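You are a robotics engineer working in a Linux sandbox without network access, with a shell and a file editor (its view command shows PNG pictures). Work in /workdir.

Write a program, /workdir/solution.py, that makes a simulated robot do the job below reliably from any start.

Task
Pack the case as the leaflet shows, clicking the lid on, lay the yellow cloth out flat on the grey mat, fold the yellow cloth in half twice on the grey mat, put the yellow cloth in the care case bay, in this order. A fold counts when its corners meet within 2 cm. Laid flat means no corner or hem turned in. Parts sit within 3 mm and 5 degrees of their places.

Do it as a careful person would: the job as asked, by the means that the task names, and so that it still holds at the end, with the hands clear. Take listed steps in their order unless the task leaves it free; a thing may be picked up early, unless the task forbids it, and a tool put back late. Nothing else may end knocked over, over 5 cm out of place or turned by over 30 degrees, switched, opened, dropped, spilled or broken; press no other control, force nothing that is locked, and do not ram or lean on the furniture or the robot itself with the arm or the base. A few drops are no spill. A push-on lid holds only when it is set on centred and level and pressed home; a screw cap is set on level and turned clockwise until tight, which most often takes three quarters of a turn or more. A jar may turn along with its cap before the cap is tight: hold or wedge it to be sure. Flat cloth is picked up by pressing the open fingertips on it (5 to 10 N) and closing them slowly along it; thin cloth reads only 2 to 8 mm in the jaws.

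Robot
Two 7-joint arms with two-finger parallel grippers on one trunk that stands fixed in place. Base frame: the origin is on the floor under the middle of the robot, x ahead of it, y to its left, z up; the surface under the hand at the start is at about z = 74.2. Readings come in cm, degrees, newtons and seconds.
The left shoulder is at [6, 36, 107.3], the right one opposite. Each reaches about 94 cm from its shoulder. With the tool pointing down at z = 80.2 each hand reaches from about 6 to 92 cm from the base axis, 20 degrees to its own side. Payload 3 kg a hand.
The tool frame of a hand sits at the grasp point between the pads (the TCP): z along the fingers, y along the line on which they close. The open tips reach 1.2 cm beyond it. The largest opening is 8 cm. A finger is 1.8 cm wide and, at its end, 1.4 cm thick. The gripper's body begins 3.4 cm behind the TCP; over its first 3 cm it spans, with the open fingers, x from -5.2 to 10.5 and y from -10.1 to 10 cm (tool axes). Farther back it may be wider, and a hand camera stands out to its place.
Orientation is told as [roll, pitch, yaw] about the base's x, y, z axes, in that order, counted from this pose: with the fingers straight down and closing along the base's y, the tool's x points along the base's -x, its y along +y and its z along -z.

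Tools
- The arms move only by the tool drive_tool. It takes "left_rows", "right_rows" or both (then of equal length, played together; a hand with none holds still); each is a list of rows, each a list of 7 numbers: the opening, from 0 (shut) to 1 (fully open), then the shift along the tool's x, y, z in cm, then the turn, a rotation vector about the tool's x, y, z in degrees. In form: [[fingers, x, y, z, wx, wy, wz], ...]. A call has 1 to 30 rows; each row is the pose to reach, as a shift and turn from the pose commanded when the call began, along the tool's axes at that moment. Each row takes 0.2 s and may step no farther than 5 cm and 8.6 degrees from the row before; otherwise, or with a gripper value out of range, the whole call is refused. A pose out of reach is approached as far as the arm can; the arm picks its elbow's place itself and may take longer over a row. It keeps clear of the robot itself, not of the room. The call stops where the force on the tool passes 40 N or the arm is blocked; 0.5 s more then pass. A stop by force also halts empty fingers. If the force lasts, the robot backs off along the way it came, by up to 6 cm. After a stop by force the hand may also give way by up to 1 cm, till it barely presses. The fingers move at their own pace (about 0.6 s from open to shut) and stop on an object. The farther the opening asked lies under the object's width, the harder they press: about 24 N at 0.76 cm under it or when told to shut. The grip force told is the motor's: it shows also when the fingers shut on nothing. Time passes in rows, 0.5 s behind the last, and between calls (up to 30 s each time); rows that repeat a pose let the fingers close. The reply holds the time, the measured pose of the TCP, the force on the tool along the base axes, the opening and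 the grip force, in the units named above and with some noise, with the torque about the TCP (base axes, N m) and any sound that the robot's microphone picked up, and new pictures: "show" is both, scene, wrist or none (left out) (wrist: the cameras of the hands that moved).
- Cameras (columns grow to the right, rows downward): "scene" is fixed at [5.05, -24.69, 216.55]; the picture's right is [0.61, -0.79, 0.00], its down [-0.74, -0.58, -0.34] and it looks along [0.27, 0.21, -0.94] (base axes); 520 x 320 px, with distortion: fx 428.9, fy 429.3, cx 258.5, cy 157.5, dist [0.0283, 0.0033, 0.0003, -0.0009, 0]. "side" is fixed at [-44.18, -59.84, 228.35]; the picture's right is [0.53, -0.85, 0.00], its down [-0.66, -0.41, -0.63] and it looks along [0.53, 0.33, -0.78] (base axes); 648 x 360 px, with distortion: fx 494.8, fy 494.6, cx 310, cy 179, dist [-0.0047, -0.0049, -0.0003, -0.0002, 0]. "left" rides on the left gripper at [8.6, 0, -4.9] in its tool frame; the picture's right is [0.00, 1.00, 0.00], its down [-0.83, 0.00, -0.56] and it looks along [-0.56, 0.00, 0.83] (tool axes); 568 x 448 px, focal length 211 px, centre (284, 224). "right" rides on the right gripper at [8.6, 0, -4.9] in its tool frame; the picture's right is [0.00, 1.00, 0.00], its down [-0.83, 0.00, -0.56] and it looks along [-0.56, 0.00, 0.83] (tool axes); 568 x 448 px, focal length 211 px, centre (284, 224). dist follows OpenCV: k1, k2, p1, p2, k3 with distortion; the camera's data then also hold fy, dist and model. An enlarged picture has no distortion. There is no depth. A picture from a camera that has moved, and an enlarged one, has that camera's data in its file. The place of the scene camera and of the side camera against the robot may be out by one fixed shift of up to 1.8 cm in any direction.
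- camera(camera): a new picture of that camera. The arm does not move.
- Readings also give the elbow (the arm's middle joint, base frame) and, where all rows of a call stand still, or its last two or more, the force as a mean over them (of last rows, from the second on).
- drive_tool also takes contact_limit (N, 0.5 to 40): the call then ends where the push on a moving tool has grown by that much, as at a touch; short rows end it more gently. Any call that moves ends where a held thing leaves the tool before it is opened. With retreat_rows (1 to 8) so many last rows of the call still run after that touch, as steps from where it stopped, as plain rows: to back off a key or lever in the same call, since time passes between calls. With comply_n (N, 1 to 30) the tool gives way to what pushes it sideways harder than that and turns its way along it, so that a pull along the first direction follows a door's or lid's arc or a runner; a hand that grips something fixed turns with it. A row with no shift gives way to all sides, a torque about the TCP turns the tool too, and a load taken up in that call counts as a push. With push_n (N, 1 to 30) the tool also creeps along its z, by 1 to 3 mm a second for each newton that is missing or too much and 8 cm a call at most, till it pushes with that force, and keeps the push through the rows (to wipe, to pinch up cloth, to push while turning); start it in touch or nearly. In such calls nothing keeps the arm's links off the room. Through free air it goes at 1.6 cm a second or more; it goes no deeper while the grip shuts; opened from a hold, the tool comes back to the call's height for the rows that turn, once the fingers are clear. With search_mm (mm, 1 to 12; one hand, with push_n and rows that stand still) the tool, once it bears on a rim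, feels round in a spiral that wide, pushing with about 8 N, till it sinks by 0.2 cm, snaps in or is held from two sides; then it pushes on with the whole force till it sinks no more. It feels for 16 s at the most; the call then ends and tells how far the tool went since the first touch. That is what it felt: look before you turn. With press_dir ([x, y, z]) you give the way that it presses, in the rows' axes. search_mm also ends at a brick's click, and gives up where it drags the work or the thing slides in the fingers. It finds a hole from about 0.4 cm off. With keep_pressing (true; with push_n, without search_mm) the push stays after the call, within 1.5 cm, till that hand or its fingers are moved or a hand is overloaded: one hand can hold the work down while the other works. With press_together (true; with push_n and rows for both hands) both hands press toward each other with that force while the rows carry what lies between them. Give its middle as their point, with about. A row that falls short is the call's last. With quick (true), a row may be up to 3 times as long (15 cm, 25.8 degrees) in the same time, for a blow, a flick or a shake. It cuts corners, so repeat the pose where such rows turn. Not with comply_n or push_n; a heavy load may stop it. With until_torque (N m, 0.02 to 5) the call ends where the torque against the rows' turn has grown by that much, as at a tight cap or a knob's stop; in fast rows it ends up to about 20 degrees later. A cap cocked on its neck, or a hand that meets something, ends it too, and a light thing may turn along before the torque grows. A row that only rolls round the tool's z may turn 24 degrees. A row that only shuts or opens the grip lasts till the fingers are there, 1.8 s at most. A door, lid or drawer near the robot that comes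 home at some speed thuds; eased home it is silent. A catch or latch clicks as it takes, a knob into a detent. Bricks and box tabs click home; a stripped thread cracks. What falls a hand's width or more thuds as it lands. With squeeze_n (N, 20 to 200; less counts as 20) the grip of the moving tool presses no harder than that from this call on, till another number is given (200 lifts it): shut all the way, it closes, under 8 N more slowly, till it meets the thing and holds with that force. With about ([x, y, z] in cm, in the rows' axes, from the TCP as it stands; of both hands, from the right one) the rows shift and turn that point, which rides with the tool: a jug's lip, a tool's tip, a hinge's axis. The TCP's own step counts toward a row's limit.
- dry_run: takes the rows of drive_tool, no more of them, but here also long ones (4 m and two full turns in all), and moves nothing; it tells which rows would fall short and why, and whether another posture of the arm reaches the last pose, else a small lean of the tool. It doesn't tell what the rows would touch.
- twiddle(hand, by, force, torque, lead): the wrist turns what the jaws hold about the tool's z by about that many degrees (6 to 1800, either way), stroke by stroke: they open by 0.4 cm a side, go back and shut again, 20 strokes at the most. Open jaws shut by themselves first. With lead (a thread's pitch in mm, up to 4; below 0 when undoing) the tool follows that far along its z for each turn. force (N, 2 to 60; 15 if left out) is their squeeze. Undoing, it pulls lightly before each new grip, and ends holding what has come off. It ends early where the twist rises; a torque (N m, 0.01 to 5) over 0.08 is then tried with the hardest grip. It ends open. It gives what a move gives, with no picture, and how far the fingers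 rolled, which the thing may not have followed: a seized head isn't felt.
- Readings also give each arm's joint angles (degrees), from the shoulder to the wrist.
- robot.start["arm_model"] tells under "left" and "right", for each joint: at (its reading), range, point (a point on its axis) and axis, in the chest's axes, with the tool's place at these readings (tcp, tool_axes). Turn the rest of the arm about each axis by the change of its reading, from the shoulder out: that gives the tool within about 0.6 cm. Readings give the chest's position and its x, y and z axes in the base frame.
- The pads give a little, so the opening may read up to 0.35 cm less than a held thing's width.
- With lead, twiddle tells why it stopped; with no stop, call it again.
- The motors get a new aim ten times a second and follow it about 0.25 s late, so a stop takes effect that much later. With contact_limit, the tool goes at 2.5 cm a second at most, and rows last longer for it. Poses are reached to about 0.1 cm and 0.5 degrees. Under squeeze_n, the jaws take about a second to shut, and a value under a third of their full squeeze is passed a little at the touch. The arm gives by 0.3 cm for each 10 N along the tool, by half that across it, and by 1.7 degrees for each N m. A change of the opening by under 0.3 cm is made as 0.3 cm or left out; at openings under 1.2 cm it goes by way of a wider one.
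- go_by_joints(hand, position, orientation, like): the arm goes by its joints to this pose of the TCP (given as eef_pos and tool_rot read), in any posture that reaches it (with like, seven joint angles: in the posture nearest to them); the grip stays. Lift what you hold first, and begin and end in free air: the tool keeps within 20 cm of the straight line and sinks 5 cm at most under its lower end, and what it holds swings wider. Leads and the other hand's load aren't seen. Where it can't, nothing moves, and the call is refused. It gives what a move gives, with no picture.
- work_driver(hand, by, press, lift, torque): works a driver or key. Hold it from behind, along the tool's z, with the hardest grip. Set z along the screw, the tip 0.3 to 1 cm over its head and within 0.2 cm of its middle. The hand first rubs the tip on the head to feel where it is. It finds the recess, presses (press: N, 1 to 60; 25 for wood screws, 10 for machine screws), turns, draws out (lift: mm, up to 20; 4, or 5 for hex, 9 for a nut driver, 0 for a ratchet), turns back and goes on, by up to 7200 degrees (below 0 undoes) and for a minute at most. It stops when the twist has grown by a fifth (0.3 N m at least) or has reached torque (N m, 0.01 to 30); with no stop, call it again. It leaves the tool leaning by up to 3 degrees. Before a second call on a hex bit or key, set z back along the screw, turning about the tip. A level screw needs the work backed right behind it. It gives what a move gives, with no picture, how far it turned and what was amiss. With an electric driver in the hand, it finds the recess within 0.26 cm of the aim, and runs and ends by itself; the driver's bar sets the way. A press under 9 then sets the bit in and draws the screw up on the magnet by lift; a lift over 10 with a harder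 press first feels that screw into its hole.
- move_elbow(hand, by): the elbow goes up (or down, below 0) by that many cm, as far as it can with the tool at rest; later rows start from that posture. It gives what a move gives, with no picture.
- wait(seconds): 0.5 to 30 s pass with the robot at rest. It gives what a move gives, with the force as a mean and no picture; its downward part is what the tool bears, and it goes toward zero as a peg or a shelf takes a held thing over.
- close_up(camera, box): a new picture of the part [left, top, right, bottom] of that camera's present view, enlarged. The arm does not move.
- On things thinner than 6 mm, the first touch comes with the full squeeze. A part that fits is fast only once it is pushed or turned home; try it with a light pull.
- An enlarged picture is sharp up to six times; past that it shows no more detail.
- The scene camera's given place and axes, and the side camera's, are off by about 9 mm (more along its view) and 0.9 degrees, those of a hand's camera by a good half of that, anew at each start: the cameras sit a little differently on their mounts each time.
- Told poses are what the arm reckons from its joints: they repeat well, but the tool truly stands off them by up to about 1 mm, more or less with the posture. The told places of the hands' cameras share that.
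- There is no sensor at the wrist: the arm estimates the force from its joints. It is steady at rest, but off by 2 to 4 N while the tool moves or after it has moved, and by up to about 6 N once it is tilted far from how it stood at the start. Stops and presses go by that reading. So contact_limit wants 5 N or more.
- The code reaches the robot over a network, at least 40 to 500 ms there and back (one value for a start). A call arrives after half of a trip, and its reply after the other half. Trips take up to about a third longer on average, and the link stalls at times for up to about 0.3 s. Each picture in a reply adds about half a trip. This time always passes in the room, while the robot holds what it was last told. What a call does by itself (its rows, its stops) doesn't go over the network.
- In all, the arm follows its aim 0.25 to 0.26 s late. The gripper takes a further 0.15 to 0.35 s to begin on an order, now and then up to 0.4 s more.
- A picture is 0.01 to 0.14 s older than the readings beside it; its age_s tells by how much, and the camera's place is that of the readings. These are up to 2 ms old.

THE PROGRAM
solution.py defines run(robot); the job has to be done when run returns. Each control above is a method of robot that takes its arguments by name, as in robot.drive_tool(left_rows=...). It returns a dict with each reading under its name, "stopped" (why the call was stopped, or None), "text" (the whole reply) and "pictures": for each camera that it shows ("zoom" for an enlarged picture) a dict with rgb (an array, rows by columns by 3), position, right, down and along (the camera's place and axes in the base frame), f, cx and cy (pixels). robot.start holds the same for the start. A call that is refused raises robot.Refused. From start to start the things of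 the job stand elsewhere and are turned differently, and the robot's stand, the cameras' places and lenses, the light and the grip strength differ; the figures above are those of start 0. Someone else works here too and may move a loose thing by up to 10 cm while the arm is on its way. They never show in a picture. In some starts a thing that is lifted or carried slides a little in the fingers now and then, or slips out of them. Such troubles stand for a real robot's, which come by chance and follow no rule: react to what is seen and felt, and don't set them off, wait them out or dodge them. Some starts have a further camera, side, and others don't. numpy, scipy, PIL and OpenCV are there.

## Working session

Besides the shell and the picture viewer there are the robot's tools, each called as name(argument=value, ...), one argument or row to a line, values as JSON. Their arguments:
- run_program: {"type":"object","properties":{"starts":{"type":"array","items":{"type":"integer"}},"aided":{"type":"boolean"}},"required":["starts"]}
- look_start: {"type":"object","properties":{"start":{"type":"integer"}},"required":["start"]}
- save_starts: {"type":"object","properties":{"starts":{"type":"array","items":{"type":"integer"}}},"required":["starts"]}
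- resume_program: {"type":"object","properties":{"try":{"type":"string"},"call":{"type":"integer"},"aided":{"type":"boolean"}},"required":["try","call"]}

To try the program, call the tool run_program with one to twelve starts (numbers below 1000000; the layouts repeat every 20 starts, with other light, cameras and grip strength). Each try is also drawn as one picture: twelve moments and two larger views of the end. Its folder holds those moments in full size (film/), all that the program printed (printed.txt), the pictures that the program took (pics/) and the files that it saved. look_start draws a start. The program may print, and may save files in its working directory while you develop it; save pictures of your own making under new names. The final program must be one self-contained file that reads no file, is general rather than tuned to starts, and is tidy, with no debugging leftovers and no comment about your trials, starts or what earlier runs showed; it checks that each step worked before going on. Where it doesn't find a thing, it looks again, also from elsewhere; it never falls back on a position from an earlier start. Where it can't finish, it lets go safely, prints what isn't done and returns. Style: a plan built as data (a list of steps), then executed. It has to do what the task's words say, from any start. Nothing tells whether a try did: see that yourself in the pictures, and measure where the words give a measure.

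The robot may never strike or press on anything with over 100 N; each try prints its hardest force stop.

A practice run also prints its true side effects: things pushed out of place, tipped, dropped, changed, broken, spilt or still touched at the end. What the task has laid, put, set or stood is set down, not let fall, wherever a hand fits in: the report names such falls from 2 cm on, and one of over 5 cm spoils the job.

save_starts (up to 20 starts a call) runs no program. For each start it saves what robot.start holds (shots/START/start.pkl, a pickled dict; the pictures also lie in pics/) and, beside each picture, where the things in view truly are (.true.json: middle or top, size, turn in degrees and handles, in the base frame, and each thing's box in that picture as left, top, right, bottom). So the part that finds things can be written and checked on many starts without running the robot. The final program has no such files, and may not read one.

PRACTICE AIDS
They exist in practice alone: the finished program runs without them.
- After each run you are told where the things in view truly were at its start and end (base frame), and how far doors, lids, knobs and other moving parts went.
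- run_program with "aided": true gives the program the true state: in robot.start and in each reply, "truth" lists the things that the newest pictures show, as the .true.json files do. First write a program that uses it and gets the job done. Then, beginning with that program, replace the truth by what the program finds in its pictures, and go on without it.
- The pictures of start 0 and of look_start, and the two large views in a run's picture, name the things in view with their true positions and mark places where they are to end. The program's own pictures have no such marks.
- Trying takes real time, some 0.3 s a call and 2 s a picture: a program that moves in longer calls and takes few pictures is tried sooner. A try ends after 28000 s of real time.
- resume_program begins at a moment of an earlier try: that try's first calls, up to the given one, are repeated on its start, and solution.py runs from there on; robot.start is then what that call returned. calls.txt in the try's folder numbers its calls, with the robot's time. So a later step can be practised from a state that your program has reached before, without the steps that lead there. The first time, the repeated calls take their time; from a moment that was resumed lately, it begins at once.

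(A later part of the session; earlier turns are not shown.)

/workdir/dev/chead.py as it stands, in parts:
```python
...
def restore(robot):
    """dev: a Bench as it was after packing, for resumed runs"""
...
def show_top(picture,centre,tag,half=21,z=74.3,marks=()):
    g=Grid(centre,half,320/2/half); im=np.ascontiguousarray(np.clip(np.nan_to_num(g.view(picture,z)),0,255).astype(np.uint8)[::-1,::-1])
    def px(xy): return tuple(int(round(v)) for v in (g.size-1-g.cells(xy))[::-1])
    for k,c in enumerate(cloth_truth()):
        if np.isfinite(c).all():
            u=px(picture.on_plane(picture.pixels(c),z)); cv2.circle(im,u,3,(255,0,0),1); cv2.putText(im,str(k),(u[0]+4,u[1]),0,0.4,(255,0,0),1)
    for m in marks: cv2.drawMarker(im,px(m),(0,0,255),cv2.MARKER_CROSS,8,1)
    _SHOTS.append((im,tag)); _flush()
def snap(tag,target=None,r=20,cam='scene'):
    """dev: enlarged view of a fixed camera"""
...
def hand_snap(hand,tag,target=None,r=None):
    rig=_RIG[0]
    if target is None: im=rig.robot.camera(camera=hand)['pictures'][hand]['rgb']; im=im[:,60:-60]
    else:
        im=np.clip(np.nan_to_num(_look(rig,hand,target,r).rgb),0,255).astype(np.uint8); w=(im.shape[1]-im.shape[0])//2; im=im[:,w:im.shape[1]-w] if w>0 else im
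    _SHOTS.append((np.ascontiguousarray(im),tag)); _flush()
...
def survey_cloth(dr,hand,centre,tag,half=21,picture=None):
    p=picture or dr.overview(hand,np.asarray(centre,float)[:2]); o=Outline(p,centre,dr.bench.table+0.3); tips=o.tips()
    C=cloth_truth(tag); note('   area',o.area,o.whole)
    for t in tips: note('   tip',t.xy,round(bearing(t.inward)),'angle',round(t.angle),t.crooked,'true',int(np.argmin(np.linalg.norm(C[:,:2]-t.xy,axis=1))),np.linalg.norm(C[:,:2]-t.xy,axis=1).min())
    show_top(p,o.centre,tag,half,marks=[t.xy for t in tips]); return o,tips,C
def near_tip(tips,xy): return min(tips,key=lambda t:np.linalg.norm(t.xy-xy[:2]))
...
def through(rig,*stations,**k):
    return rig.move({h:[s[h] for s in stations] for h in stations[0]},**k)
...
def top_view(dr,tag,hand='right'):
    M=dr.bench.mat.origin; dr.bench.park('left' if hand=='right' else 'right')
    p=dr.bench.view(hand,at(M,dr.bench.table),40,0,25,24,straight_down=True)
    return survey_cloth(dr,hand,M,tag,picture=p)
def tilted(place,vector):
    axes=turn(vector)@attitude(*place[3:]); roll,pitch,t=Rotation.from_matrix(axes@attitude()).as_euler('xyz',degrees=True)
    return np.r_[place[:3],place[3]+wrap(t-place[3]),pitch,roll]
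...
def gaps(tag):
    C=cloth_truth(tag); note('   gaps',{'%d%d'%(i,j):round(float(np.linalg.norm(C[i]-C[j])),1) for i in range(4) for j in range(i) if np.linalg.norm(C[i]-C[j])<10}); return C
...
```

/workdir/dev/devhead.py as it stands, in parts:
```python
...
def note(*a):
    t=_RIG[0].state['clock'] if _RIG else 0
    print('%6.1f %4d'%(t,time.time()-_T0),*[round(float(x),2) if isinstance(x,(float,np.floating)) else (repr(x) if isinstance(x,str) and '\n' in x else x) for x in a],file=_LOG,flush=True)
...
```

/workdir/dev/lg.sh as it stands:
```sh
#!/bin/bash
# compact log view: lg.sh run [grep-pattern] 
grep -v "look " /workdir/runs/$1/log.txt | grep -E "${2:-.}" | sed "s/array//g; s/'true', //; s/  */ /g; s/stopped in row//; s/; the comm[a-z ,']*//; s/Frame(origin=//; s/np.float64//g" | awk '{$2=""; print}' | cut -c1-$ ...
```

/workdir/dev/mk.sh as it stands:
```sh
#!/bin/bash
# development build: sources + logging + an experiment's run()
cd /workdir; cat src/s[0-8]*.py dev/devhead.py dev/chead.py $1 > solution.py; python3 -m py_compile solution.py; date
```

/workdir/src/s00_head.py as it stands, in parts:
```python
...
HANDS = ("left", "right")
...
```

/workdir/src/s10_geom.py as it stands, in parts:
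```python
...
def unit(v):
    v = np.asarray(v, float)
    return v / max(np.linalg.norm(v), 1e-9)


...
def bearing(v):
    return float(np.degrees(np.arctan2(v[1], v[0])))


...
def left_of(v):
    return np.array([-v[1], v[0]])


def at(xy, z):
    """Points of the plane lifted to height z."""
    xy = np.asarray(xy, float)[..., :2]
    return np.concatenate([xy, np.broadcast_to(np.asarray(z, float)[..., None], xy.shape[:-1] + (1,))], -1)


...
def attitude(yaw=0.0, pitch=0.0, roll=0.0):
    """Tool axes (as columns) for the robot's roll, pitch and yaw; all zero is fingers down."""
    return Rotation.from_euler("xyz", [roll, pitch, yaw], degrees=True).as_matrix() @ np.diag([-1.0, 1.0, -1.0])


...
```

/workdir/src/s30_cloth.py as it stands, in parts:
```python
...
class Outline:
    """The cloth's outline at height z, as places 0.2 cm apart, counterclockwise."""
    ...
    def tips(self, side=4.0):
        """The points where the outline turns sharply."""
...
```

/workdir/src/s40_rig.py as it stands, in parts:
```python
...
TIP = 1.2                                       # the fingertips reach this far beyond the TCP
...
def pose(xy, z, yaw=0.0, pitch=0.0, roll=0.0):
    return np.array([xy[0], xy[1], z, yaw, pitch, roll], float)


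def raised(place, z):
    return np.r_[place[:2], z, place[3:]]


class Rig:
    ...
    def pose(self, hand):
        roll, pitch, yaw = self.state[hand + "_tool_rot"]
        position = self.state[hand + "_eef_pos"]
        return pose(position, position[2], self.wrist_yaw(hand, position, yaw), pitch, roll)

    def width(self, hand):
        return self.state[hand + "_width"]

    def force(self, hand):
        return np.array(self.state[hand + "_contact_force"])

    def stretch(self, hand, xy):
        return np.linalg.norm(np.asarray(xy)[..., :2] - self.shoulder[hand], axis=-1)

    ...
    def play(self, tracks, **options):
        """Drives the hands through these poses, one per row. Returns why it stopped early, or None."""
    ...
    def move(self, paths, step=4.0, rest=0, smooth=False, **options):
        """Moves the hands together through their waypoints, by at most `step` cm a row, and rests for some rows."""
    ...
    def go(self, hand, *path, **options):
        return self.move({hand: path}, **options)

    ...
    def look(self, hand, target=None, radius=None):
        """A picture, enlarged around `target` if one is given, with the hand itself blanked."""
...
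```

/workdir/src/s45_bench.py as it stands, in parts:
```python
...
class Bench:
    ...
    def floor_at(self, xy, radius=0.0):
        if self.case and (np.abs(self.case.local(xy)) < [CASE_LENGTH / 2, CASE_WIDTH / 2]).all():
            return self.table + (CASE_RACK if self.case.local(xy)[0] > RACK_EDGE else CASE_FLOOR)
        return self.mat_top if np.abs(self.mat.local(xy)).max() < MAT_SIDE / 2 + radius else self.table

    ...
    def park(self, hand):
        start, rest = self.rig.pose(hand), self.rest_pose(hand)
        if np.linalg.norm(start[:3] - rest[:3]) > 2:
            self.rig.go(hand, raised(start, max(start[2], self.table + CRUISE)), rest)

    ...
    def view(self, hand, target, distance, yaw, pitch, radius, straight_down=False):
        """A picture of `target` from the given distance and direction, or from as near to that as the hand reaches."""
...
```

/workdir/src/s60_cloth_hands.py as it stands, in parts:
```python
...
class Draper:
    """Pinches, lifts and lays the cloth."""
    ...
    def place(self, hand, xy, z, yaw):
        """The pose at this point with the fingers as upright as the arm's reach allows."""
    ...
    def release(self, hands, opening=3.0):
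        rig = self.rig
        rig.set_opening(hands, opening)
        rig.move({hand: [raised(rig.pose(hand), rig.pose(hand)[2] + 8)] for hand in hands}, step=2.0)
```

```bash
cd /workdir && dev/lg.sh 030_start0 . 220
```

```text
500.1  restored 009_start0 ([50.92, -3.45]), yaw=0.0)
506.3  STOP 4 (right hand): the force on the tool passed its limit at 40 N (the readings are from after the None
511.1  pinch2 across 10N None {'right': (0.22)} 13 (right hand): the force on the tool passed its limit at 40 N (the readings are from after the stop)[0.0] -> [0.0]
511.1  pinched [[36.4, -17.4, 74.4], [36.5, -17.7, 75.8], [33.1, 9.2, 74.3], [36.8, 10.9, 74.3]] open 0.53 top 76.1
512.8  lifted [[36.4, -17.4, 74.4], [36.5, -17.8, 75.8], [33.1, 9.2, 74.3], [36.8, 10.9, 74.3]] open 0.53 top 76.1
512.8  w 0.0
527.4  STOP 3 (left hand): the force on the tool passed its limit at 40 N (the readings are from after the None
530.4  pinch2 along edge 4cm 20N None {'left': (0.24)} 2 (left hand): the force on the tool passed its limit at 40 N (the readings are from after the stop)[3.37] -> [0.0]
530.4  pinched [[36.4, -17.4, 74.4], [36.5, -17.8, 75.8], [33.4, 9.4, 74.3], [36.7, 10.9, 74.3]] open 0.53 top 76.1
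532.1  lifted [[36.4, -17.4, 74.4], [36.5, -17.8, 75.8], [33.4, 9.4, 74.3], [36.7, 10.9, 74.3]] open 0.53 top 76.1
532.1  w 0.0
556.2  STOP 3 (right hand): the held thing left the toolNone
556.2  pinch2 interior 3cm 10N None {'right': (0.13)} None [0.56] -> [0.0]
556.2  pinched [[36.3, -17.3, 74.6], [36.4, -17.1, 75.9], [33.6, 9.2, 74.3], [36.8, 10.8, 74.3]] open 0.51 top 76.1
557.9  lifted [[36.3, -17.3, 74.6], [36.4, -17.1, 75.9], [33.6, 9.2, 74.3], [36.8, 10.8, 74.3]] open 0.51 top 76.1
557.9  w 0.0
```

View /workdir/runs/030_start0/shots.png

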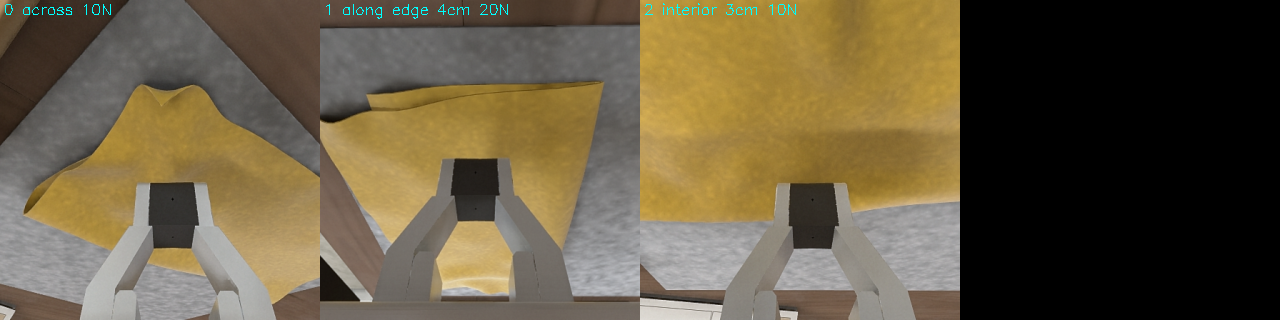

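```bash
cd /workdir && cat >> dev/chead.py <<'E'
def lean_place(dr,h,xy,z,yaw,tilt=None):
    p=dr.place(h,xy,z,yaw)
    return p if tilt is None else tilted(pose(xy,z,yaw),np.array(tilt,float))
def touch2(dr,P,extra=0.):
    rig=dr.rig; T=dr.bench.mat_top; top=T+12
    lift={h:TIP*np.cos(np.radians(np.hypot(*P[h][4:])))+.9*abs(np.sin(np.radians(np.hypot(*P[h][4:]))))*.6 for h in P}
    r=through(rig,{h:raised(rig.pose(h),max(top,rig.pose(h)[2])) for h in P},{h:raised(P[h],top) for h in P},{h:raised(P[h],T+lift[h]+2) for h in P},{h:raised(P[h],T+lift[h]+.45+extra) for h in P},step=4,rest=1)
    rig.play({h:[rig.pose(h)]*5 for h in P},push_n=4); return r,{h:(round(float(rig.pose(h)[2]-T-lift[h]),2),round(rig.force(h)[2])) for h in P}
def pinch2(dr,spots,opening=5.,push=8,rate=1.5,lift=1.0,tag='',shift=None):
    """spots: hand -> (xy, yaw[, tilt]); both at once"""
    bench,rig=dr.bench,dr.rig; T=bench.mat_top
    for h in spots: rig.opening[h]=opening
    P={h:lean_place(dr,h,m[0],T+TIP,*m[1:]) for h,m in spots.items()}
    r,z=touch2(dr,P)
    O=[*np.linspace(opening,0,2+int(rate*opening)),0,0,0,0]
    for h in P: rig.opening[h]=0
    def row(h,o):
        s=np.zeros(3) if not shift else at(shift[h],0.)@attitude(*rig.pose(h)[3:])*(1-o/opening)
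        return [float(o)/8,*s.tolist(),0.,0.,0.]
    rig.state=rig.robot.drive_tool(**{h+'_rows':[row(h,o) for o in O] for h in P},push_n=push); w=[rig.width(h) for h in P]; st=rig.state['stopped']
    rig.play({h:[rig.pose(h)]*2 for h in P})
    rig.move({h:[raised(rig.pose(h),rig.pose(h)[2]+lift)] for h in P},step=1,rest=2)
    note('pinch2',tag,r,z,st,w,'->',[rig.width(h) for h in P]); return all(rig.width(h)>.09 for h in P)
def shifted(dr,base,d,z,keep=False):
    return {h:(np.r_[p[:2]+d,z,p[3:]] if keep else dr.place(h,p[:2]+d,z,p[3])) for h,p in base.items()}
E
cat > dev/c1.py <<'E'
TRY='009_start0'
def run(robot):
    bench=restore(robot); rig=bench.rig; dr=Draper(bench); M=bench.mat.origin; T=bench.mat_top
    NR,FR,FL,NL=np.array([[35.7, -18.0], [65.3, -16.5], [64.9, 12.5], [35.6, 11.5]])
    if not pinch2(dr,{'right':((FR+FL)/2-[1.3,0],0),'left':((NR+NL)/2+[1.3,0],0)},lift=.8): return
    gaps('pinched')
    for h in HANDS: hand_snap(h,h+' held',rig.pose(h)[:3],6)
    B={h:rig.pose(h) for h in HANDS}; w=np.array([0,1.])
    r=through(rig,shifted(dr,B,-4*w,T+10),shifted(dr,B,-10*w,T+19),step=2.5,smooth=True,rest=3); gaps('hung'); note(r,[(rig.width(h),rig.force(h)) for h in HANDS]); snap('hung',at(M,T+8),22)
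    r=through(rig,shifted(dr,B,-8*w,T+15),shifted(dr,B,2*w,T+5),shifted(dr,B,6*w,T+TIP+.8),step=2.,smooth=True,rest=1); gaps('laid'); note(r,[(rig.width(h),rig.force(h)) for h in HANDS])
    for h in HANDS: hand_snap(h,h+' end',rig.pose(h)[:3],8)
    dr.release(HANDS,4.); gaps('released')
    top_view(dr,'fold')
E
dev/mk.sh dev/c1.py
```

```text
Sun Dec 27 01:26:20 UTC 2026
```

resume_program(
  try="026_start0",
  call=225,
  aided=true,
)

```text
start 0: the program ran to its end; ended at 496 s after 19 calls; force stops 0; side effects: none; picture: runs/031_start0/film.png
truly, at the start (base frame, cm): polish bottle middle [37.8, 37.2, 78.4], turned -79.0 degrees; wax tin middle [44.9, 41.0, 75.8], turned 169.0 degrees; rouge stick middle [46.4, 23.5, 77.0], turned -100.0 degrees; wax brush middle [54.3, 19.7, 77.8], turned 28.0 degrees; red lid middle [35.2, 18.0, 74.6], turned -126.0 degrees; yellow cloth middle [58.6, 31.5, 75.8], its own corners [[55.6, 42.4, 74.1], [55.5, 33.3, 74.1], [69.1, 23.7, 74.1], [48.5, 27.6, 74.1]], 30% lying open; grey mat top [51.0, -3.5, 74.2], turned -90.0 degrees; care case bay top [44.1, -36.0, 74.6], turned -90.0 degrees; pine care case middle [48.0, -36.0, 75.7], turned -90.0 degrees; leaflet middle [79.4, -28.9, 87.3], turned -107.0 degrees
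truly, at the end (base frame, cm): polish bottle middle [58.0, -27.4, 78.9], turned -80.0 degrees; wax tin middle [58.1, -33.9, 76.4], turned -42.0 degrees; rouge stick middle [58.0, -40.1, 77.6], turned -100.0 degrees; wax brush middle [58.0, -44.9, 78.4], turned -22.0 degrees; red lid middle [58.1, -33.9, 77.9], turned -126.0 degrees; yellow cloth middle [50.6, -2.6, 74.3], its own corners [[36.0, -10.3, 75.1], [65.5, -8.6, 75.1], [65.8, -8.7, 74.7], [36.2, -9.9, 74.6]], 52% lying open; grey mat top [51.0, -3.5, 74.2], turned -90.0 degrees; care case bay top [44.1, -36.0, 74.6], turned -90.0 degrees; leaflet middle [79.4, -28.9, 87.3], turned -107.0 degrees
```

```bash
cd /workdir && dev/lg.sh 031_start0 . 220; tail -1 runs/031_start0/calls.txt
```

```text
460.9  restored 009_start0 ([50.92, -3.45]), yaw=0.0)
477.0  pinch2 None {'right': (0.11, 5), 'left': (0.16, 4)} None [0.22, 0.22] -> [0.22, 0.22]
477.0  pinched [[35.9, -16.1, 74.9], [65.5, -14.3, 74.9], [64.9, 10.8, 74.3], [35.5, 9.0, 74.3]] open 0.87 top 76.5
477.0  gaps {}
481.3  hung [[35.4, -14.9, 79.2], [64.8, -12.9, 79.3], [65.3, -11.2, 78.9], [36.2, -13.5, 79.3]] open 0.07 top 93.9
481.3  gaps {'21': 1.8, '30': 1.6}
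481.3  None [(0.22, ([-0.1, 0.1, -0.4])), (0.22, ([ 0.5, 0.9, -0.7]))]
485.8  laid [[35.9, -10.3, 75.0], [65.5, -8.6, 75.1], [65.8, -8.7, 74.7], [36.2, -9.9, 74.6]] open 0.48 top 76.8
485.8  gaps {'21': 0.5, '30': 0.6}
485.8  None [(0.22, ([-0.6, 0. , -0.3])), (0.22, ([ 0.4, -1.3, 0. ]))]
489.5  released [[36.0, -10.3, 75.1], [65.5, -8.6, 75.1], [65.8, -8.7, 74.7], [36.2, -9.9, 74.6]] open 0.52 top 75.1
489.5  gaps {'21': 0.5, '30': 0.7}
495.6  fold [[36.0, -10.3, 75.1], [65.5, -8.6, 75.1], [65.8, -8.7, 74.7], [36.2, -9.9, 74.6]] open 0.52 top 75.1
495.6  area 435.09 True
495.6  tip [ 35.87 -10.15] 46 angle 87 0.06 true 0 0.2
495.6  tip [65.64 -8.49] 140 angle 89 0.07 true 1 0.18
495.6  tip [64.86 5.77] -132 angle 92 0.07 true 1 14.39
495.6  tip [35.84 4.31] -44 angle 89 0.11 true 3 14.22
244 495.9 s close_up
```

View /workdir/runs/031_start0/shots.png

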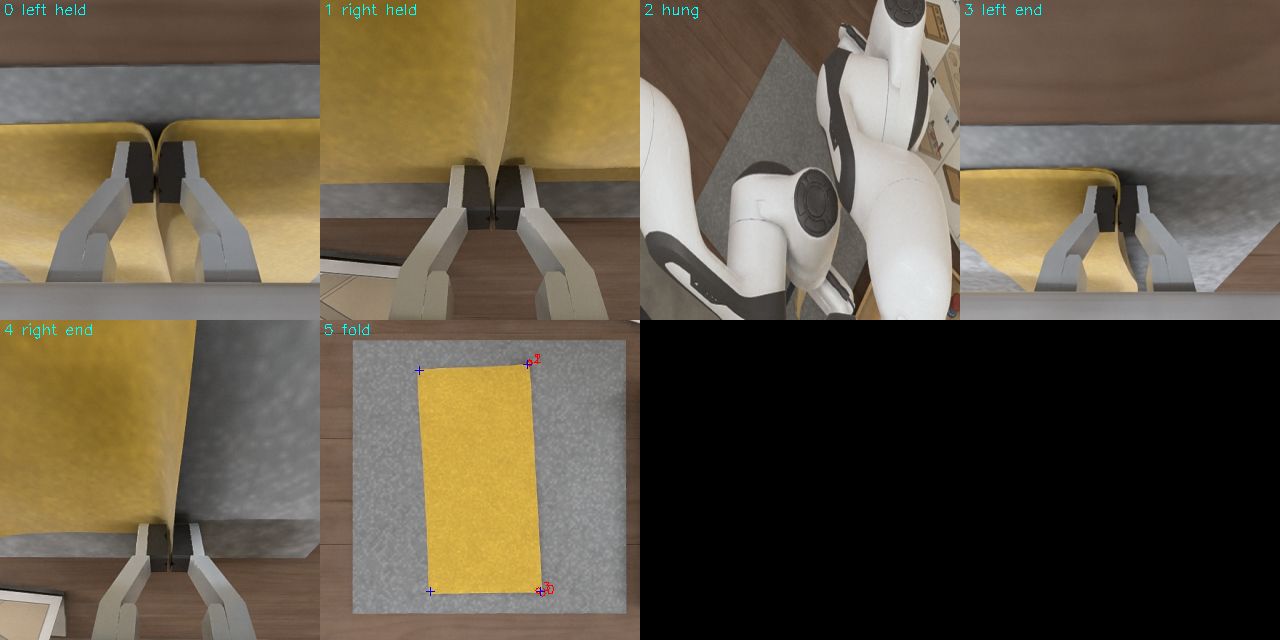

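```bash
cd /workdir && cat >> dev/chead.py <<'E'
def nudge(dr,h,xy,yaw,d,opening=5.,tilt=None,push=5,tag=''):
    rig=dr.rig; T=dr.bench.mat_top; rig.opening[h]=opening
    r,z=touch2(dr,{h:lean_place(dr,h,xy,T+TIP,yaw,tilt)})
    p=rig.pose(h); r=rig.go(h,np.r_[p[:2]+d,p[2:]],step=.5,rest=1,push_n=push)
    rig.go(h,raised(rig.pose(h),T+6),step=2.,rest=1); note('nudge',z,r); return gaps('nudged '+tag)
E
cat > dev/c1.py <<'E'
TRY='009_start0'
def run(robot):
    bench=restore(robot); rig=bench.rig; dr=Draper(bench); M=bench.mat.origin; T=bench.mat_top
    E=np.array([50.85,-9.35]); F=np.array([50.35,5.04])
    nudge(dr,'right',E+[0,1.8],90,[0,1.5],tilt=(15,0,0)); hand_snap('right','staggered',at(E,T),8)
    if not pinch2(dr,{'right':(E+[0,1.0],90,(15,0,0)),'left':(F-[0,1.5],-90,(-15,0,0))},lift=.8): note('missed')
    gaps('pinched')
    for h in HANDS: hand_snap(h,h+' held',rig.pose(h)[:3],6)
    B={h:rig.pose(h) for h in HANDS}; w=np.array([1.,0]); S=lambda d,z:shifted(dr,B,d*w,T+z,True)
    r=through(rig,S(-4,10),S(-10,19),step=2.5,smooth=True,rest=3); gaps('hung'); note(r,[(rig.width(h),rig.force(h)) for h in HANDS]); snap('hung',at(M,T+8),22); hand_snap('right','hung')
    r=through(rig,S(-8,15),S(2,5),S(6,TIP+1.),step=2.,smooth=True,rest=1); gaps('laid'); note(r,[(rig.width(h),rig.force(h)) for h in HANDS])
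    for h in HANDS: hand_snap(h,h+' end',rig.pose(h)[:3],8)
    dr.release(HANDS,4.); gaps('released')
    top_view(dr,'fold')
E
dev/mk.sh dev/c1.py
```

```text
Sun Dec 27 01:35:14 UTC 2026
```

resume_program(
  try="031_start0",
  call=244,
  aided=true,
)

```text
start 0: the program ran to its end; ended at 550 s after 25 calls; force stops 0; side effects: none; picture: runs/032_start0/film.png
truly, at the start (base frame, cm): polish bottle middle [37.8, 37.2, 78.4], turned -79.0 degrees; wax tin middle [44.9, 41.0, 75.8], turned 169.0 degrees; rouge stick middle [46.4, 23.5, 77.0], turned -100.0 degrees; wax brush middle [54.3, 19.7, 77.8], turned 28.0 degrees; red lid middle [35.2, 18.0, 74.6], turned -126.0 degrees; yellow cloth middle [58.6, 31.5, 75.8], its own corners [[55.6, 42.4, 74.1], [55.5, 33.3, 74.1], [69.1, 23.7, 74.1], [48.5, 27.6, 74.1]], 30% lying open; grey mat top [51.0, -3.5, 74.2], turned -90.0 degrees; care case bay top [44.1, -36.0, 74.6], turned -90.0 degrees; pine care case middle [48.0, -36.0, 75.7], turned -90.0 degrees; leaflet middle [79.4, -28.9, 87.3], turned -107.0 degrees
truly, at the end (base frame, cm): polish bottle middle [58.0, -27.4, 78.9], turned -80.0 degrees; wax tin middle [58.1, -33.9, 76.4], turned -42.0 degrees; rouge stick middle [58.0, -40.1, 77.6], turned -100.0 degrees; wax brush middle [58.0, -44.9, 78.4], turned -22.0 degrees; red lid middle [58.1, -33.9, 77.9], turned -126.0 degrees; yellow cloth middle [49.4, 0.2, 75.2], its own corners [[44.4, -10.1, 75.0], [46.5, -8.3, 74.3], [44.6, 0.1, 74.4], [39.9, 3.5, 75.1]], 30% lying open; grey mat top [51.0, -3.5, 74.2], turned -90.0 degrees; care case bay top [44.1, -36.0, 74.6], turned -90.0 degrees; leaflet middle [79.4, -28.9, 87.3], turned -107.0 degrees
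```

```bash
cd /workdir && R=$(ls runs | tail -1); echo $R; dev/lg.sh $R . 240; tail -1 runs/$R/calls.txt; cp runs/$R/shots.png v/s.png
```

```text
032_start0
495.9  restored 009_start0 ([50.92, -3.45]), yaw=0.0)
506.2  nudge {'right': (0.28, 5)} None
506.2  nudged [[36.3, -10.3, 75.2], [65.2, -8.3, 75.0], [65.8, -8.7, 74.6], [36.3, -9.9, 74.6]] open 0.52 top 75.2
506.2  gaps {'21': 0.8, '30': 0.7}
525.7  pinch2 None {'right': (0.25, 5), 'left': (0.24, 4)} None [0.22, 0.2] -> [0.22, 0.2]
525.7  pinched [[38.3, -9.9, 75.0], [63.5, -8.4, 75.0], [65.5, -8.4, 74.5], [36.5, -8.9, 75.1]] open 0.46 top 76.7
525.7  gaps {'21': 2.1, '30': 2.1}
532.0  hung [[39.2, -8.7, 78.9], [43.2, -7.9, 79.2], [44.6, 0.6, 74.3], [37.9, 0.5, 74.3]] open 0.13 top 93.6
532.0  gaps {'10': 4.1, '21': 9.9, '32': 6.7}
532.0  None [(0.2, ([ 0.8, -0.3, -1.2])), (0.22, ([ 0.6, 1.2, -0.5]))]
536.8  laid [[44.6, -10.0, 74.9], [46.5, -8.3, 74.3], [44.6, 0.1, 74.3], [40.1, 3.2, 75.6]] open 0.28 top 78.7
536.8  gaps {'10': 2.6, '21': 8.6, '32': 5.6}
536.8  None [(0.2, ([-2.2, -1.8, 4.7])), (0.22, ([0.2, 0.6, 1.9]))]
541.5  released [[44.4, -10.1, 75.0], [46.5, -8.3, 74.3], [44.6, 0.1, 74.4], [39.9, 3.5, 75.1]] open 0.3 top 78.7
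541.5  gaps {'10': 2.9, '21': 8.6, '32': 5.8}
549.5  fold [[44.4, -10.1, 75.0], [46.5, -8.3, 74.3], [44.6, 0.1, 74.4], [39.9, 3.5, 75.1]] open 0.3 top 78.7
549.5  area 253.37 True
549.5  tip [41.11 0.96] 42 angle 151 0.91 true 3 2.81
549.5  tip [44.47 -9.85] 48 angle 89 0.09 true 0 0.26
549.5  tip [58.5 -8.65] 142 angle 89 0.08 true 1 12.0
549.5  tip [56.06 5.48] -135 angle 133 0.59 true 2 12.66
549.5  tip [44.03 9.62] -58 angle 90 0.57 true 3 7.39
549.5  tip [39.91 4.6 ] -31 angle 63 0.91 true 3 1.1
269 549.7 s close_up
```

View /workdir/v/s.png

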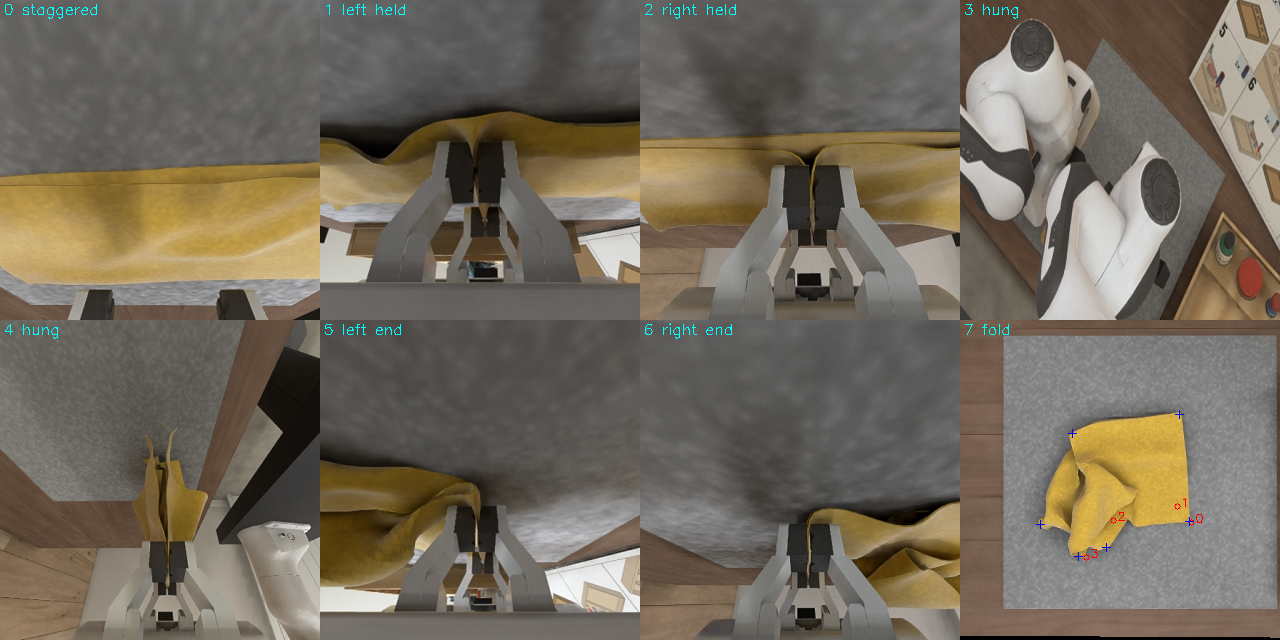

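```bash
cd /workdir && cat > dev/show.sh <<'E'
#!/bin/bash
# newest run's log, and its shots as v/s.png
cd /workdir; R=$(ls runs | tail -1); echo $R; dev/lg.sh $R "${1:-.}" ${2:-200}; tail -1 runs/$R/calls.txt; cp runs/$R/shots.png v/s.png 2>/dev/null; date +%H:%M
E
chmod +x dev/show.sh; python3 - <<'E'
s=open('/workdir/dev/chead.py').read()
s=s.replace("""    r,z=touch2(dr,P)
    O=""","""    r,z=touch2(dr,P)
    if tag:
        for h in P: hand_snap(h,h+' touch',rig.pose(h)[:3]-[0,0,1],4.5)
    O=""")
open('/workdir/dev/chead.py','w').write(s)
E
cat > dev/c1.py <<'E'
TRY='009_start0'
def run(robot):
    bench=restore(robot); rig=bench.rig; dr=Draper(bench); M=bench.mat.origin; T=bench.mat_top
    E=np.array([50.85,-9.35]); F=np.array([50.35,5.04])
    nudge(dr,'right',E+[0,1.5],90,[0,2.5],opening=6.5)
    show_top(bench.view('right',at(E,T),22,90,15,9,True),E,'stagger',8,marks=[E,E+[0,1],E+[0,2]])
    if not pinch2(dr,{'right':(E+[0,1.1],90,(12,0,0)),'left':(F-[0,0.9],-90,(-15,0,0))},lift=.8,tag='p'): note('missed')
    gaps('pinched')
    for h in HANDS: hand_snap(h,h+' held',rig.pose(h)[:3],6)
    B={h:rig.pose(h) for h in HANDS}; w=np.array([1.,0]); S=lambda d,z:shifted(dr,B,d*w,T+z,True)
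    r=through(rig,S(-4,10),S(-10,19),step=2.5,smooth=True,rest=3); C=gaps('hung'); note(r,[(rig.width(h),rig.force(h)) for h in HANDS]); hand_snap('right','hung')
    if C[:,2].min()<76: return
    r=through(rig,S(-8,15),S(2,5),S(6,TIP+1.3),step=2.,smooth=True,rest=1); gaps('laid'); note(r,[(rig.width(h),rig.force(h)) for h in HANDS])
    dr.release(HANDS,4.); gaps('released')
    hand_snap('right','rel',at(M,T),12)
    top_view(dr,'fold')
E
dev/mk.sh dev/c1.py
```

```text
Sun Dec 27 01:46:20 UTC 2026
```

resume_program(
  try="031_start0",
  call=244,
  aided=true,
)

```text
start 0: the program ran to its end; ended at 548 s after 25 calls; force stops 1, the hardest at 40 N; side effects: none; picture: runs/033_start0/film.png
truly, at the start (base frame, cm): polish bottle middle [37.8, 37.2, 78.4], turned -79.0 degrees; wax tin middle [44.9, 41.0, 75.8], turned 169.0 degrees; rouge stick middle [46.4, 23.5, 77.0], turned -100.0 degrees; wax brush middle [54.3, 19.7, 77.8], turned 28.0 degrees; red lid middle [35.2, 18.0, 74.6], turned -126.0 degrees; yellow cloth middle [58.6, 31.5, 75.8], its own corners [[55.6, 42.4, 74.1], [55.5, 33.3, 74.1], [69.1, 23.7, 74.1], [48.5, 27.6, 74.1]], 30% lying open; grey mat top [51.0, -3.5, 74.2], turned -90.0 degrees; care case bay top [44.1, -36.0, 74.6], turned -90.0 degrees; pine care case middle [48.0, -36.0, 75.7], turned -90.0 degrees; leaflet middle [79.4, -28.9, 87.3], turned -107.0 degrees
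truly, at the end (base frame, cm): polish bottle middle [58.0, -27.4, 78.9], turned -80.0 degrees; wax tin middle [58.1, -33.9, 76.4], turned -42.0 degrees; rouge stick middle [58.0, -40.1, 77.6], turned -100.0 degrees; wax brush middle [58.0, -44.9, 78.4], turned -22.0 degrees; red lid middle [58.1, -33.9, 77.9], turned -126.0 degrees; yellow cloth middle [51.4, -1.8, 75.3], its own corners [[43.8, -8.1, 75.3], [47.1, -6.9, 74.2], [45.0, -9.2, 74.3], [44.4, -8.6, 74.7]], 25% lying open; grey mat top [51.0, -3.5, 74.2], turned -90.0 degrees; care case bay top [44.1, -36.0, 74.6], turned -90.0 degrees; leaflet middle [79.4, -28.9, 87.3], turned -107.0 degrees
```

```bash
cd /workdir && dev/show.sh
```

```text
033_start0
495.9  restored 009_start0 ([50.92, -3.45]), yaw=0.0)
506.4  nudge {'right': (0.19, 3)} None
506.4  nudged [[37.1, -10.1, 75.3], [65.0, -7.3, 75.1], [65.8, -8.7, 74.6], [36.3, -9.9, 74.7]] open 0.52 top 76.0
506.4  gaps {'21': 1.7, '30': 1.0}
527.2  pinch2 p None {'right': (0.2, 3), 'left': (0.23, 3)} 9 (right hand): the force on the tool passed its limit at 40 N (the readings are from after the stop)[0.27, 0.61] -> [0.27, 0.2]
527.2  pinched [[38.6, -9.7, 75.1], [63.2, -7.9, 75.0], [63.6, -9.4, 74.6], [38.7, -10.2, 74.7]] open 0.43 top 78.2
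527.2  gaps {'21': 1.6, '30': 0.6}
531.4  hung [[39.6, -8.6, 79.4], [43.2, -7.8, 79.6], [42.7, -10.1, 79.2], [40.5, -9.5, 79.3]] open 0.1 top 93.9
531.4  gaps {'10': 3.7, '20': 3.4, '21': 2.4, '30': 1.3, '31': 3.2, '32': 2.3}
531.4  None [(0.2, ([ 0.1, -0.1, -1.8])), (0.27, ([-0.8, 1.2, -0.7]))]
535.7  laid [[43.9, -8.2, 75.1], [47.2, -7.0, 74.2], [45.1, -9.3, 74.3], [44.6, -8.7, 74.7]] open 0.24 top 77.9
535.7  gaps {'10': 3.6, '20': 1.8, '21': 3.1, '30': 0.9, '31': 3.1, '32': 0.9}
535.7  None [(0.2, ([-0.3, -1.3, 4.6])), (0.29, ([-1. , 2.2, 1. ]))]
539.7  released [[43.8, -8.1, 75.3], [47.1, -6.9, 74.2], [45.0, -9.2, 74.3], [44.4, -8.6, 74.7]] open 0.25 top 77.9
539.7  gaps {'10': 3.7, '20': 1.9, '21': 3.1, '30': 1.0, '31': 3.2, '32': 0.9}
547.9  fold [[43.8, -8.1, 75.3], [47.1, -6.9, 74.2], [45.0, -9.2, 74.3], [44.4, -8.6, 74.7]] open 0.25 top 77.9
547.9  area 211.69 True
547.9  tip [43.93 -7.92] 44 angle 100 0.47 true 0 0.22
547.9  tip [58.48 -8.74] 135 angle 90 0.14 true 1 11.52
547.9  tip [56.7 6.02] -116 angle 97 0.17 true 1 16.1
547.9  tip [50.74 5.79] -89 angle 174 0.48 true 1 13.21
547.9  tip [44.25 5.13] -43 angle 90 0.38 true 1 12.36
269 548.0 s close_up
01:49
```

View /workdir/v/s.png

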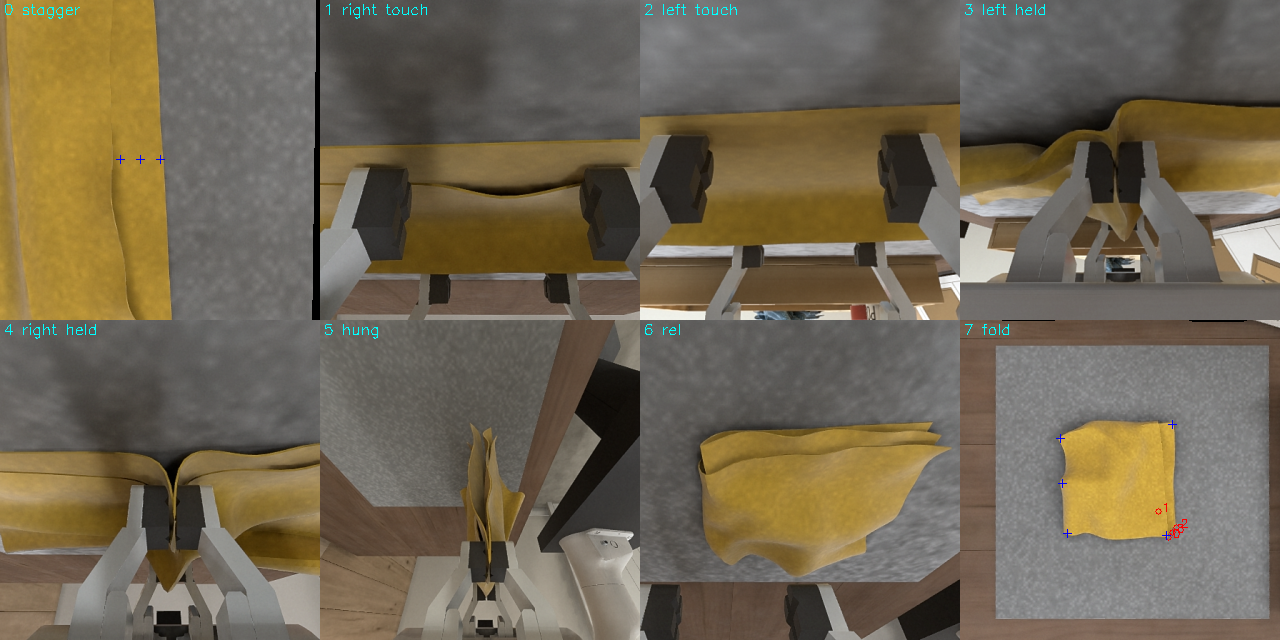

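```bash
cd /workdir && cat >> dev/chead.py <<'E'
def gather(dr,spots,opening=5.,push=7,rate=1.5,lift=1.0,tag='',last=1.3):
    """like pinch2, but the last of the closing is done rising"""
    bench,rig=dr.bench,dr.rig
    for h in spots: rig.opening[h]=opening
    F={h:bench.floor_at(m[0]) for h,m in spots.items()}
    P={h:lean_place(dr,h,m[0],F[h]+TIP,*m[1:]) for h,m in spots.items()}
    top=bench.mat_top+10
    up={h:TIP*np.cos(np.radians(np.hypot(*P[h][4:])))+.9*abs(np.sin(np.radians(np.hypot(*P[h][4:])))) for h in P}
    r=through(rig,{h:raised(rig.pose(h),max(top,rig.pose(h)[2])) for h in P},{h:raised(P[h],top) for h in P},{h:raised(P[h],F[h]+up[h]+2) for h in P},{h:raised(P[h],F[h]+up[h]+.35) for h in P},step=4,rest=1)
    rig.play({h:[rig.pose(h)]*5 for h in P},push_n=4); z={h:(round(float(rig.pose(h)[2]-F[h]-up[h]),2),round(rig.force(h)[2])) for h in P}
    if tag:
        for h in P: hand_snap(h,h+' touch',rig.pose(h)[:3]-[0,0,1],4.5)
    O=np.linspace(opening,last,2+int(rate*(opening-last))).tolist()+[last]*2
    rig.state=rig.robot.drive_tool(**{h+'_rows':[[o/8]+[0.]*6 for o in O] for h in P},push_n=push); w=[rig.width(h) for h in P]; st=rig.state['stopped']
    for h in P: rig.opening[h]=0
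    rig.play({h:[raised(rig.pose(h),rig.pose(h)[2]+.12)]*4 for h in P}); w2=[(rig.width(h),rig.force(h)[2]) for h in P]
    rig.move({h:[raised(rig.pose(h),rig.pose(h)[2]+lift)] for h in P},step=1,rest=2)
    note('gather',tag,r,z,st,w,w2,'->',[rig.width(h) for h in P]); return all(rig.width(h)>.09 for h in P)
def drape(dr,way,hem,keep=False,drag=3.,end=TIP+1.):
    """hands hold a fold line; hem = where (along way, from the hands' line now) the hems are to end"""
    rig=dr.rig; T=dr.bench.mat_top; B={h:rig.pose(h) for h in HANDS}; w=np.array(way,float); S=lambda d,z:shifted(dr,B,d*w,T+z,keep)
    r=through(rig,S((hem-drag)*.3,10),S(hem-drag,18.5),step=2.5,smooth=True,rest=3); C=gaps('hung'); note(r,[(rig.width(h),rig.force(h)) for h in HANDS])
    if C[:,2].min()<76: hand_snap('right','hung'); return False
    r=through(rig,S(hem-drag+2,15),S(hem+9.3,5),S(hem+13.3,end),step=2.,smooth=True,rest=1); gaps('laid'); note(r,[(rig.width(h),rig.force(h)) for h in HANDS])
    dr.release(HANDS,4.); gaps('released'); return True
E
cat > dev/c1.py <<'E'
TRY='009_start0'
def run(robot):
    bench=restore(robot); rig=bench.rig; dr=Draper(bench); M=bench.mat.origin; T=bench.mat_top
    NR,FR,FL,NL=np.array([[35.7, -18.0], [65.3, -16.5], [64.9, 12.5], [35.6, 11.5]])
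    if not gather(dr,{'right':((FR+FL)/2-[1.3,0],0),'left':((NR+NL)/2+[1.3,0],0)},lift=.8): return
    drape(dr,[0,-1],-21.)
    bench.park('right'); o,tips,C=survey_cloth(dr,'left',M+[0,14],'fold')
    a,b,c,d=[near_tip(tips,M+v).xy for v in ([-15,22],[15,22],[-15,7],[15,7])]
    if not gather(dr,{'left':((a+b)/2-[0,1.3],-90,(-12,0,0)),'right':((c+d)/2+[0,.9],90,(15,0,0))},lift=.8,tag='p'): note('missed')
    C=gaps('pinched')
    for h in HANDS: hand_snap(h,h+' held',rig.pose(h)[:3],6)
E
dev/mk.sh dev/c1.py
```

```text
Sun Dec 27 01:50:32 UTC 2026
```

resume_program(
  try="026_start0",
  call=225,
  aided=true,
)

```text
start 0: the program ran to its end; ended at 511 s after 22 calls; force stops 0; side effects: care cloth is still touched; picture: runs/034_start0/film.png
truly, at the start (base frame, cm): polish bottle middle [37.8, 37.2, 78.4], turned -79.0 degrees; wax tin middle [44.9, 41.0, 75.8], turned 169.0 degrees; rouge stick middle [46.4, 23.5, 77.0], turned -100.0 degrees; wax brush middle [54.3, 19.7, 77.8], turned 28.0 degrees; red lid middle [35.2, 18.0, 74.6], turned -126.0 degrees; yellow cloth middle [58.6, 31.5, 75.8], its own corners [[55.6, 42.4, 74.1], [55.5, 33.3, 74.1], [69.1, 23.7, 74.1], [48.5, 27.6, 74.1]], 30% lying open; grey mat top [51.0, -3.5, 74.2], turned -90.0 degrees; care case bay top [44.1, -36.0, 74.6], turned -90.0 degrees; pine care case middle [48.0, -36.0, 75.7], turned -90.0 degrees; leaflet middle [79.4, -28.9, 87.3], turned -107.0 degrees
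truly, at the end (base frame, cm): polish bottle middle [58.0, -27.4, 78.9], turned -80.0 degrees; wax tin middle [58.1, -33.9, 76.4], turned -42.0 degrees; rouge stick middle [58.0, -40.1, 77.6], turned -100.0 degrees; wax brush middle [58.0, -44.9, 78.4], turned -22.0 degrees; red lid middle [58.1, -33.9, 77.9], turned -126.0 degrees; yellow cloth middle [50.3, 10.8, 74.5], its own corners [[35.9, 16.2, 74.1], [64.1, 17.9, 74.1], [62.6, 18.8, 74.1], [37.5, 16.3, 74.4]], 47% lying open; grey mat top [51.0, -3.5, 74.2], turned -90.0 degrees; care case bay top [44.1, -36.0, 74.6], turned -90.0 degrees; pine care case middle [48.0, -36.0, 75.7], turned -90.0 degrees; leaflet middle [79.4, -28.9, 87.3], turned -107.0 degrees
```

```bash
cd /workdir && dev/show.sh
```

```text
034_start0
460.9  restored 009_start0 ([50.92, -3.45]), yaw=0.0)
476.2  gather None {'right': (0.11, 4), 'left': (0.15, 5)} None [1.22, 1.21] [(0.32, (5.4)), (0.22, (6.0))] -> [0.22, 0.22]
480.5  hung [[35.7, 19.1, 78.5], [65.1, 21.7, 78.8], [65.7, 23.4, 78.9], [36.5, 20.3, 78.6]] open 0.1 top 93.4
480.5  gaps {'21': 1.8, '30': 1.4}
480.5  None [(0.22, ([ 0.9, 0.3, -0.7])), (0.22, ([ 0.2, 2. , -0.5]))]
484.4  laid [[34.9, 16.9, 74.1], [64.6, 18.4, 74.1], [64.8, 18.7, 74.1], [35.4, 16.8, 74.4]] open 0.48 top 77.0
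484.4  gaps {'21': 0.4, '30': 0.6}
484.4  None [(0.22, ([0.2, 0.9, 0.1])), (0.22, ([-0.2, 0.5, -0.2]))]
487.9  released [[34.9, 17.0, 74.1], [64.6, 18.4, 74.1], [64.8, 18.7, 74.1], [35.4, 16.8, 74.4]] open 0.52 top 74.9
487.9  gaps {'21': 0.4, '30': 0.6}
494.9  fold [[34.9, 17.0, 74.1], [64.6, 18.4, 74.1], [64.8, 18.7, 74.1], [35.4, 16.8, 74.4]] open 0.52 top 74.9
494.9  area 439.19 True
494.9  tip [36.09 2.62] 48 angle 90 0.07 true 3 14.2
494.9  tip [65.09 4.27] 138 angle 89 0.07 true 1 14.14
494.9  tip [64.73 18.7 ] -134 angle 89 0.09 true 2 0.07
494.9  tip [35.12 16.67] -36 angle 87 0.26 true 3 0.31
510.8  gather p None {'left': (0.22, 3), 'right': (0.12, 5)} None [1.33, 1.26] [(0.22, (4.9)), (0.83, (5.4))] -> [0.22, 0.2]
510.8  pinched [[35.9, 16.2, 74.1], [64.1, 17.9, 74.1], [62.6, 18.8, 74.1], [37.5, 16.3, 74.4]] open 0.47 top 76.5
510.8  gaps {'21': 1.7, '30': 1.6}
247 511.3 s close_up
01:54
```

View /workdir/v/s.png

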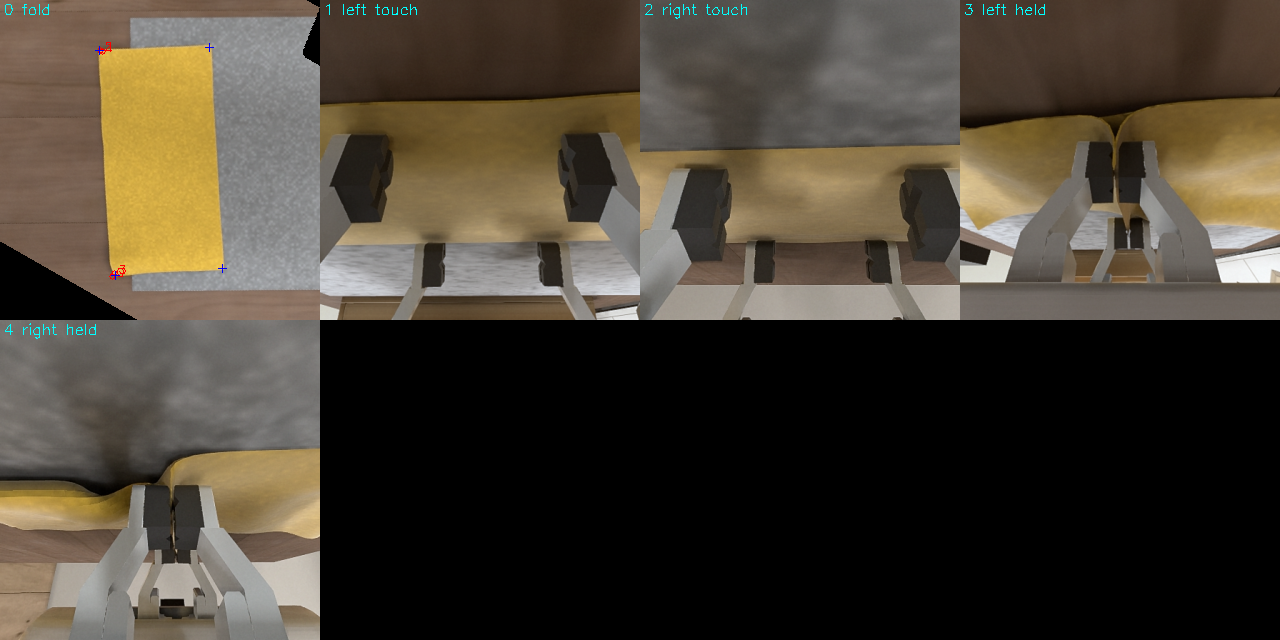

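```bash
cd /workdir && cat >> dev/chead.py <<'E'
def edge_at(o,xy,out):
    """point and outward normal of the outline nearest to xy"""
    k=int(np.argmin(np.linalg.norm(o.points-xy,axis=1))); P=o.stretch(k,-3.5,3.5); w=unit(np.polyfit(np.arange(len(P)),P,1)[0]); n=-left_of(w); m=P.mean(0)
    return m+w*((xy-m)@w),n
E
cat > dev/c1.py <<'E'
TRY='009_start0'
def run(robot):
    bench=restore(robot); rig=bench.rig; dr=Draper(bench); M=bench.mat.origin; T=bench.mat_top
    p=rig.look('right',at(M,T),24); o=Outline(p,M,T+.15); tips=o.tips()
    a,b,c,d=[near_tip(tips,M+v).xy for v in ([-15,-7],[15,-7],[-15,7],[15,7])]
    E,n=edge_at(o,(a+b)/2,None); F,m=edge_at(o,(c+d)/2,None); note(E,n,F,m)
    yaw=bearing(-n)
    nudge(dr,'right',E+n*(.9-1.0),yaw,-1.2*n,opening=5.)
    hand_snap('right','stagger',at(E,T),5)
    if not gather(dr,{'right':(E+n*(.9-.65),yaw),'left':(F+m*(.9-1.),bearing(-m))},lift=.8,tag='p'): note('missed')
    C=gaps('pinched')
    for h in HANDS: hand_snap(h,h+' held',rig.pose(h)[:3],6)
    if drape(dr,[1,0],-7.3,True):
        hand_snap('right','rel',at(M,T),12); top_view(dr,'fold')
E
dev/mk.sh dev/c1.py
```

```text
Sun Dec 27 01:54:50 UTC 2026
```

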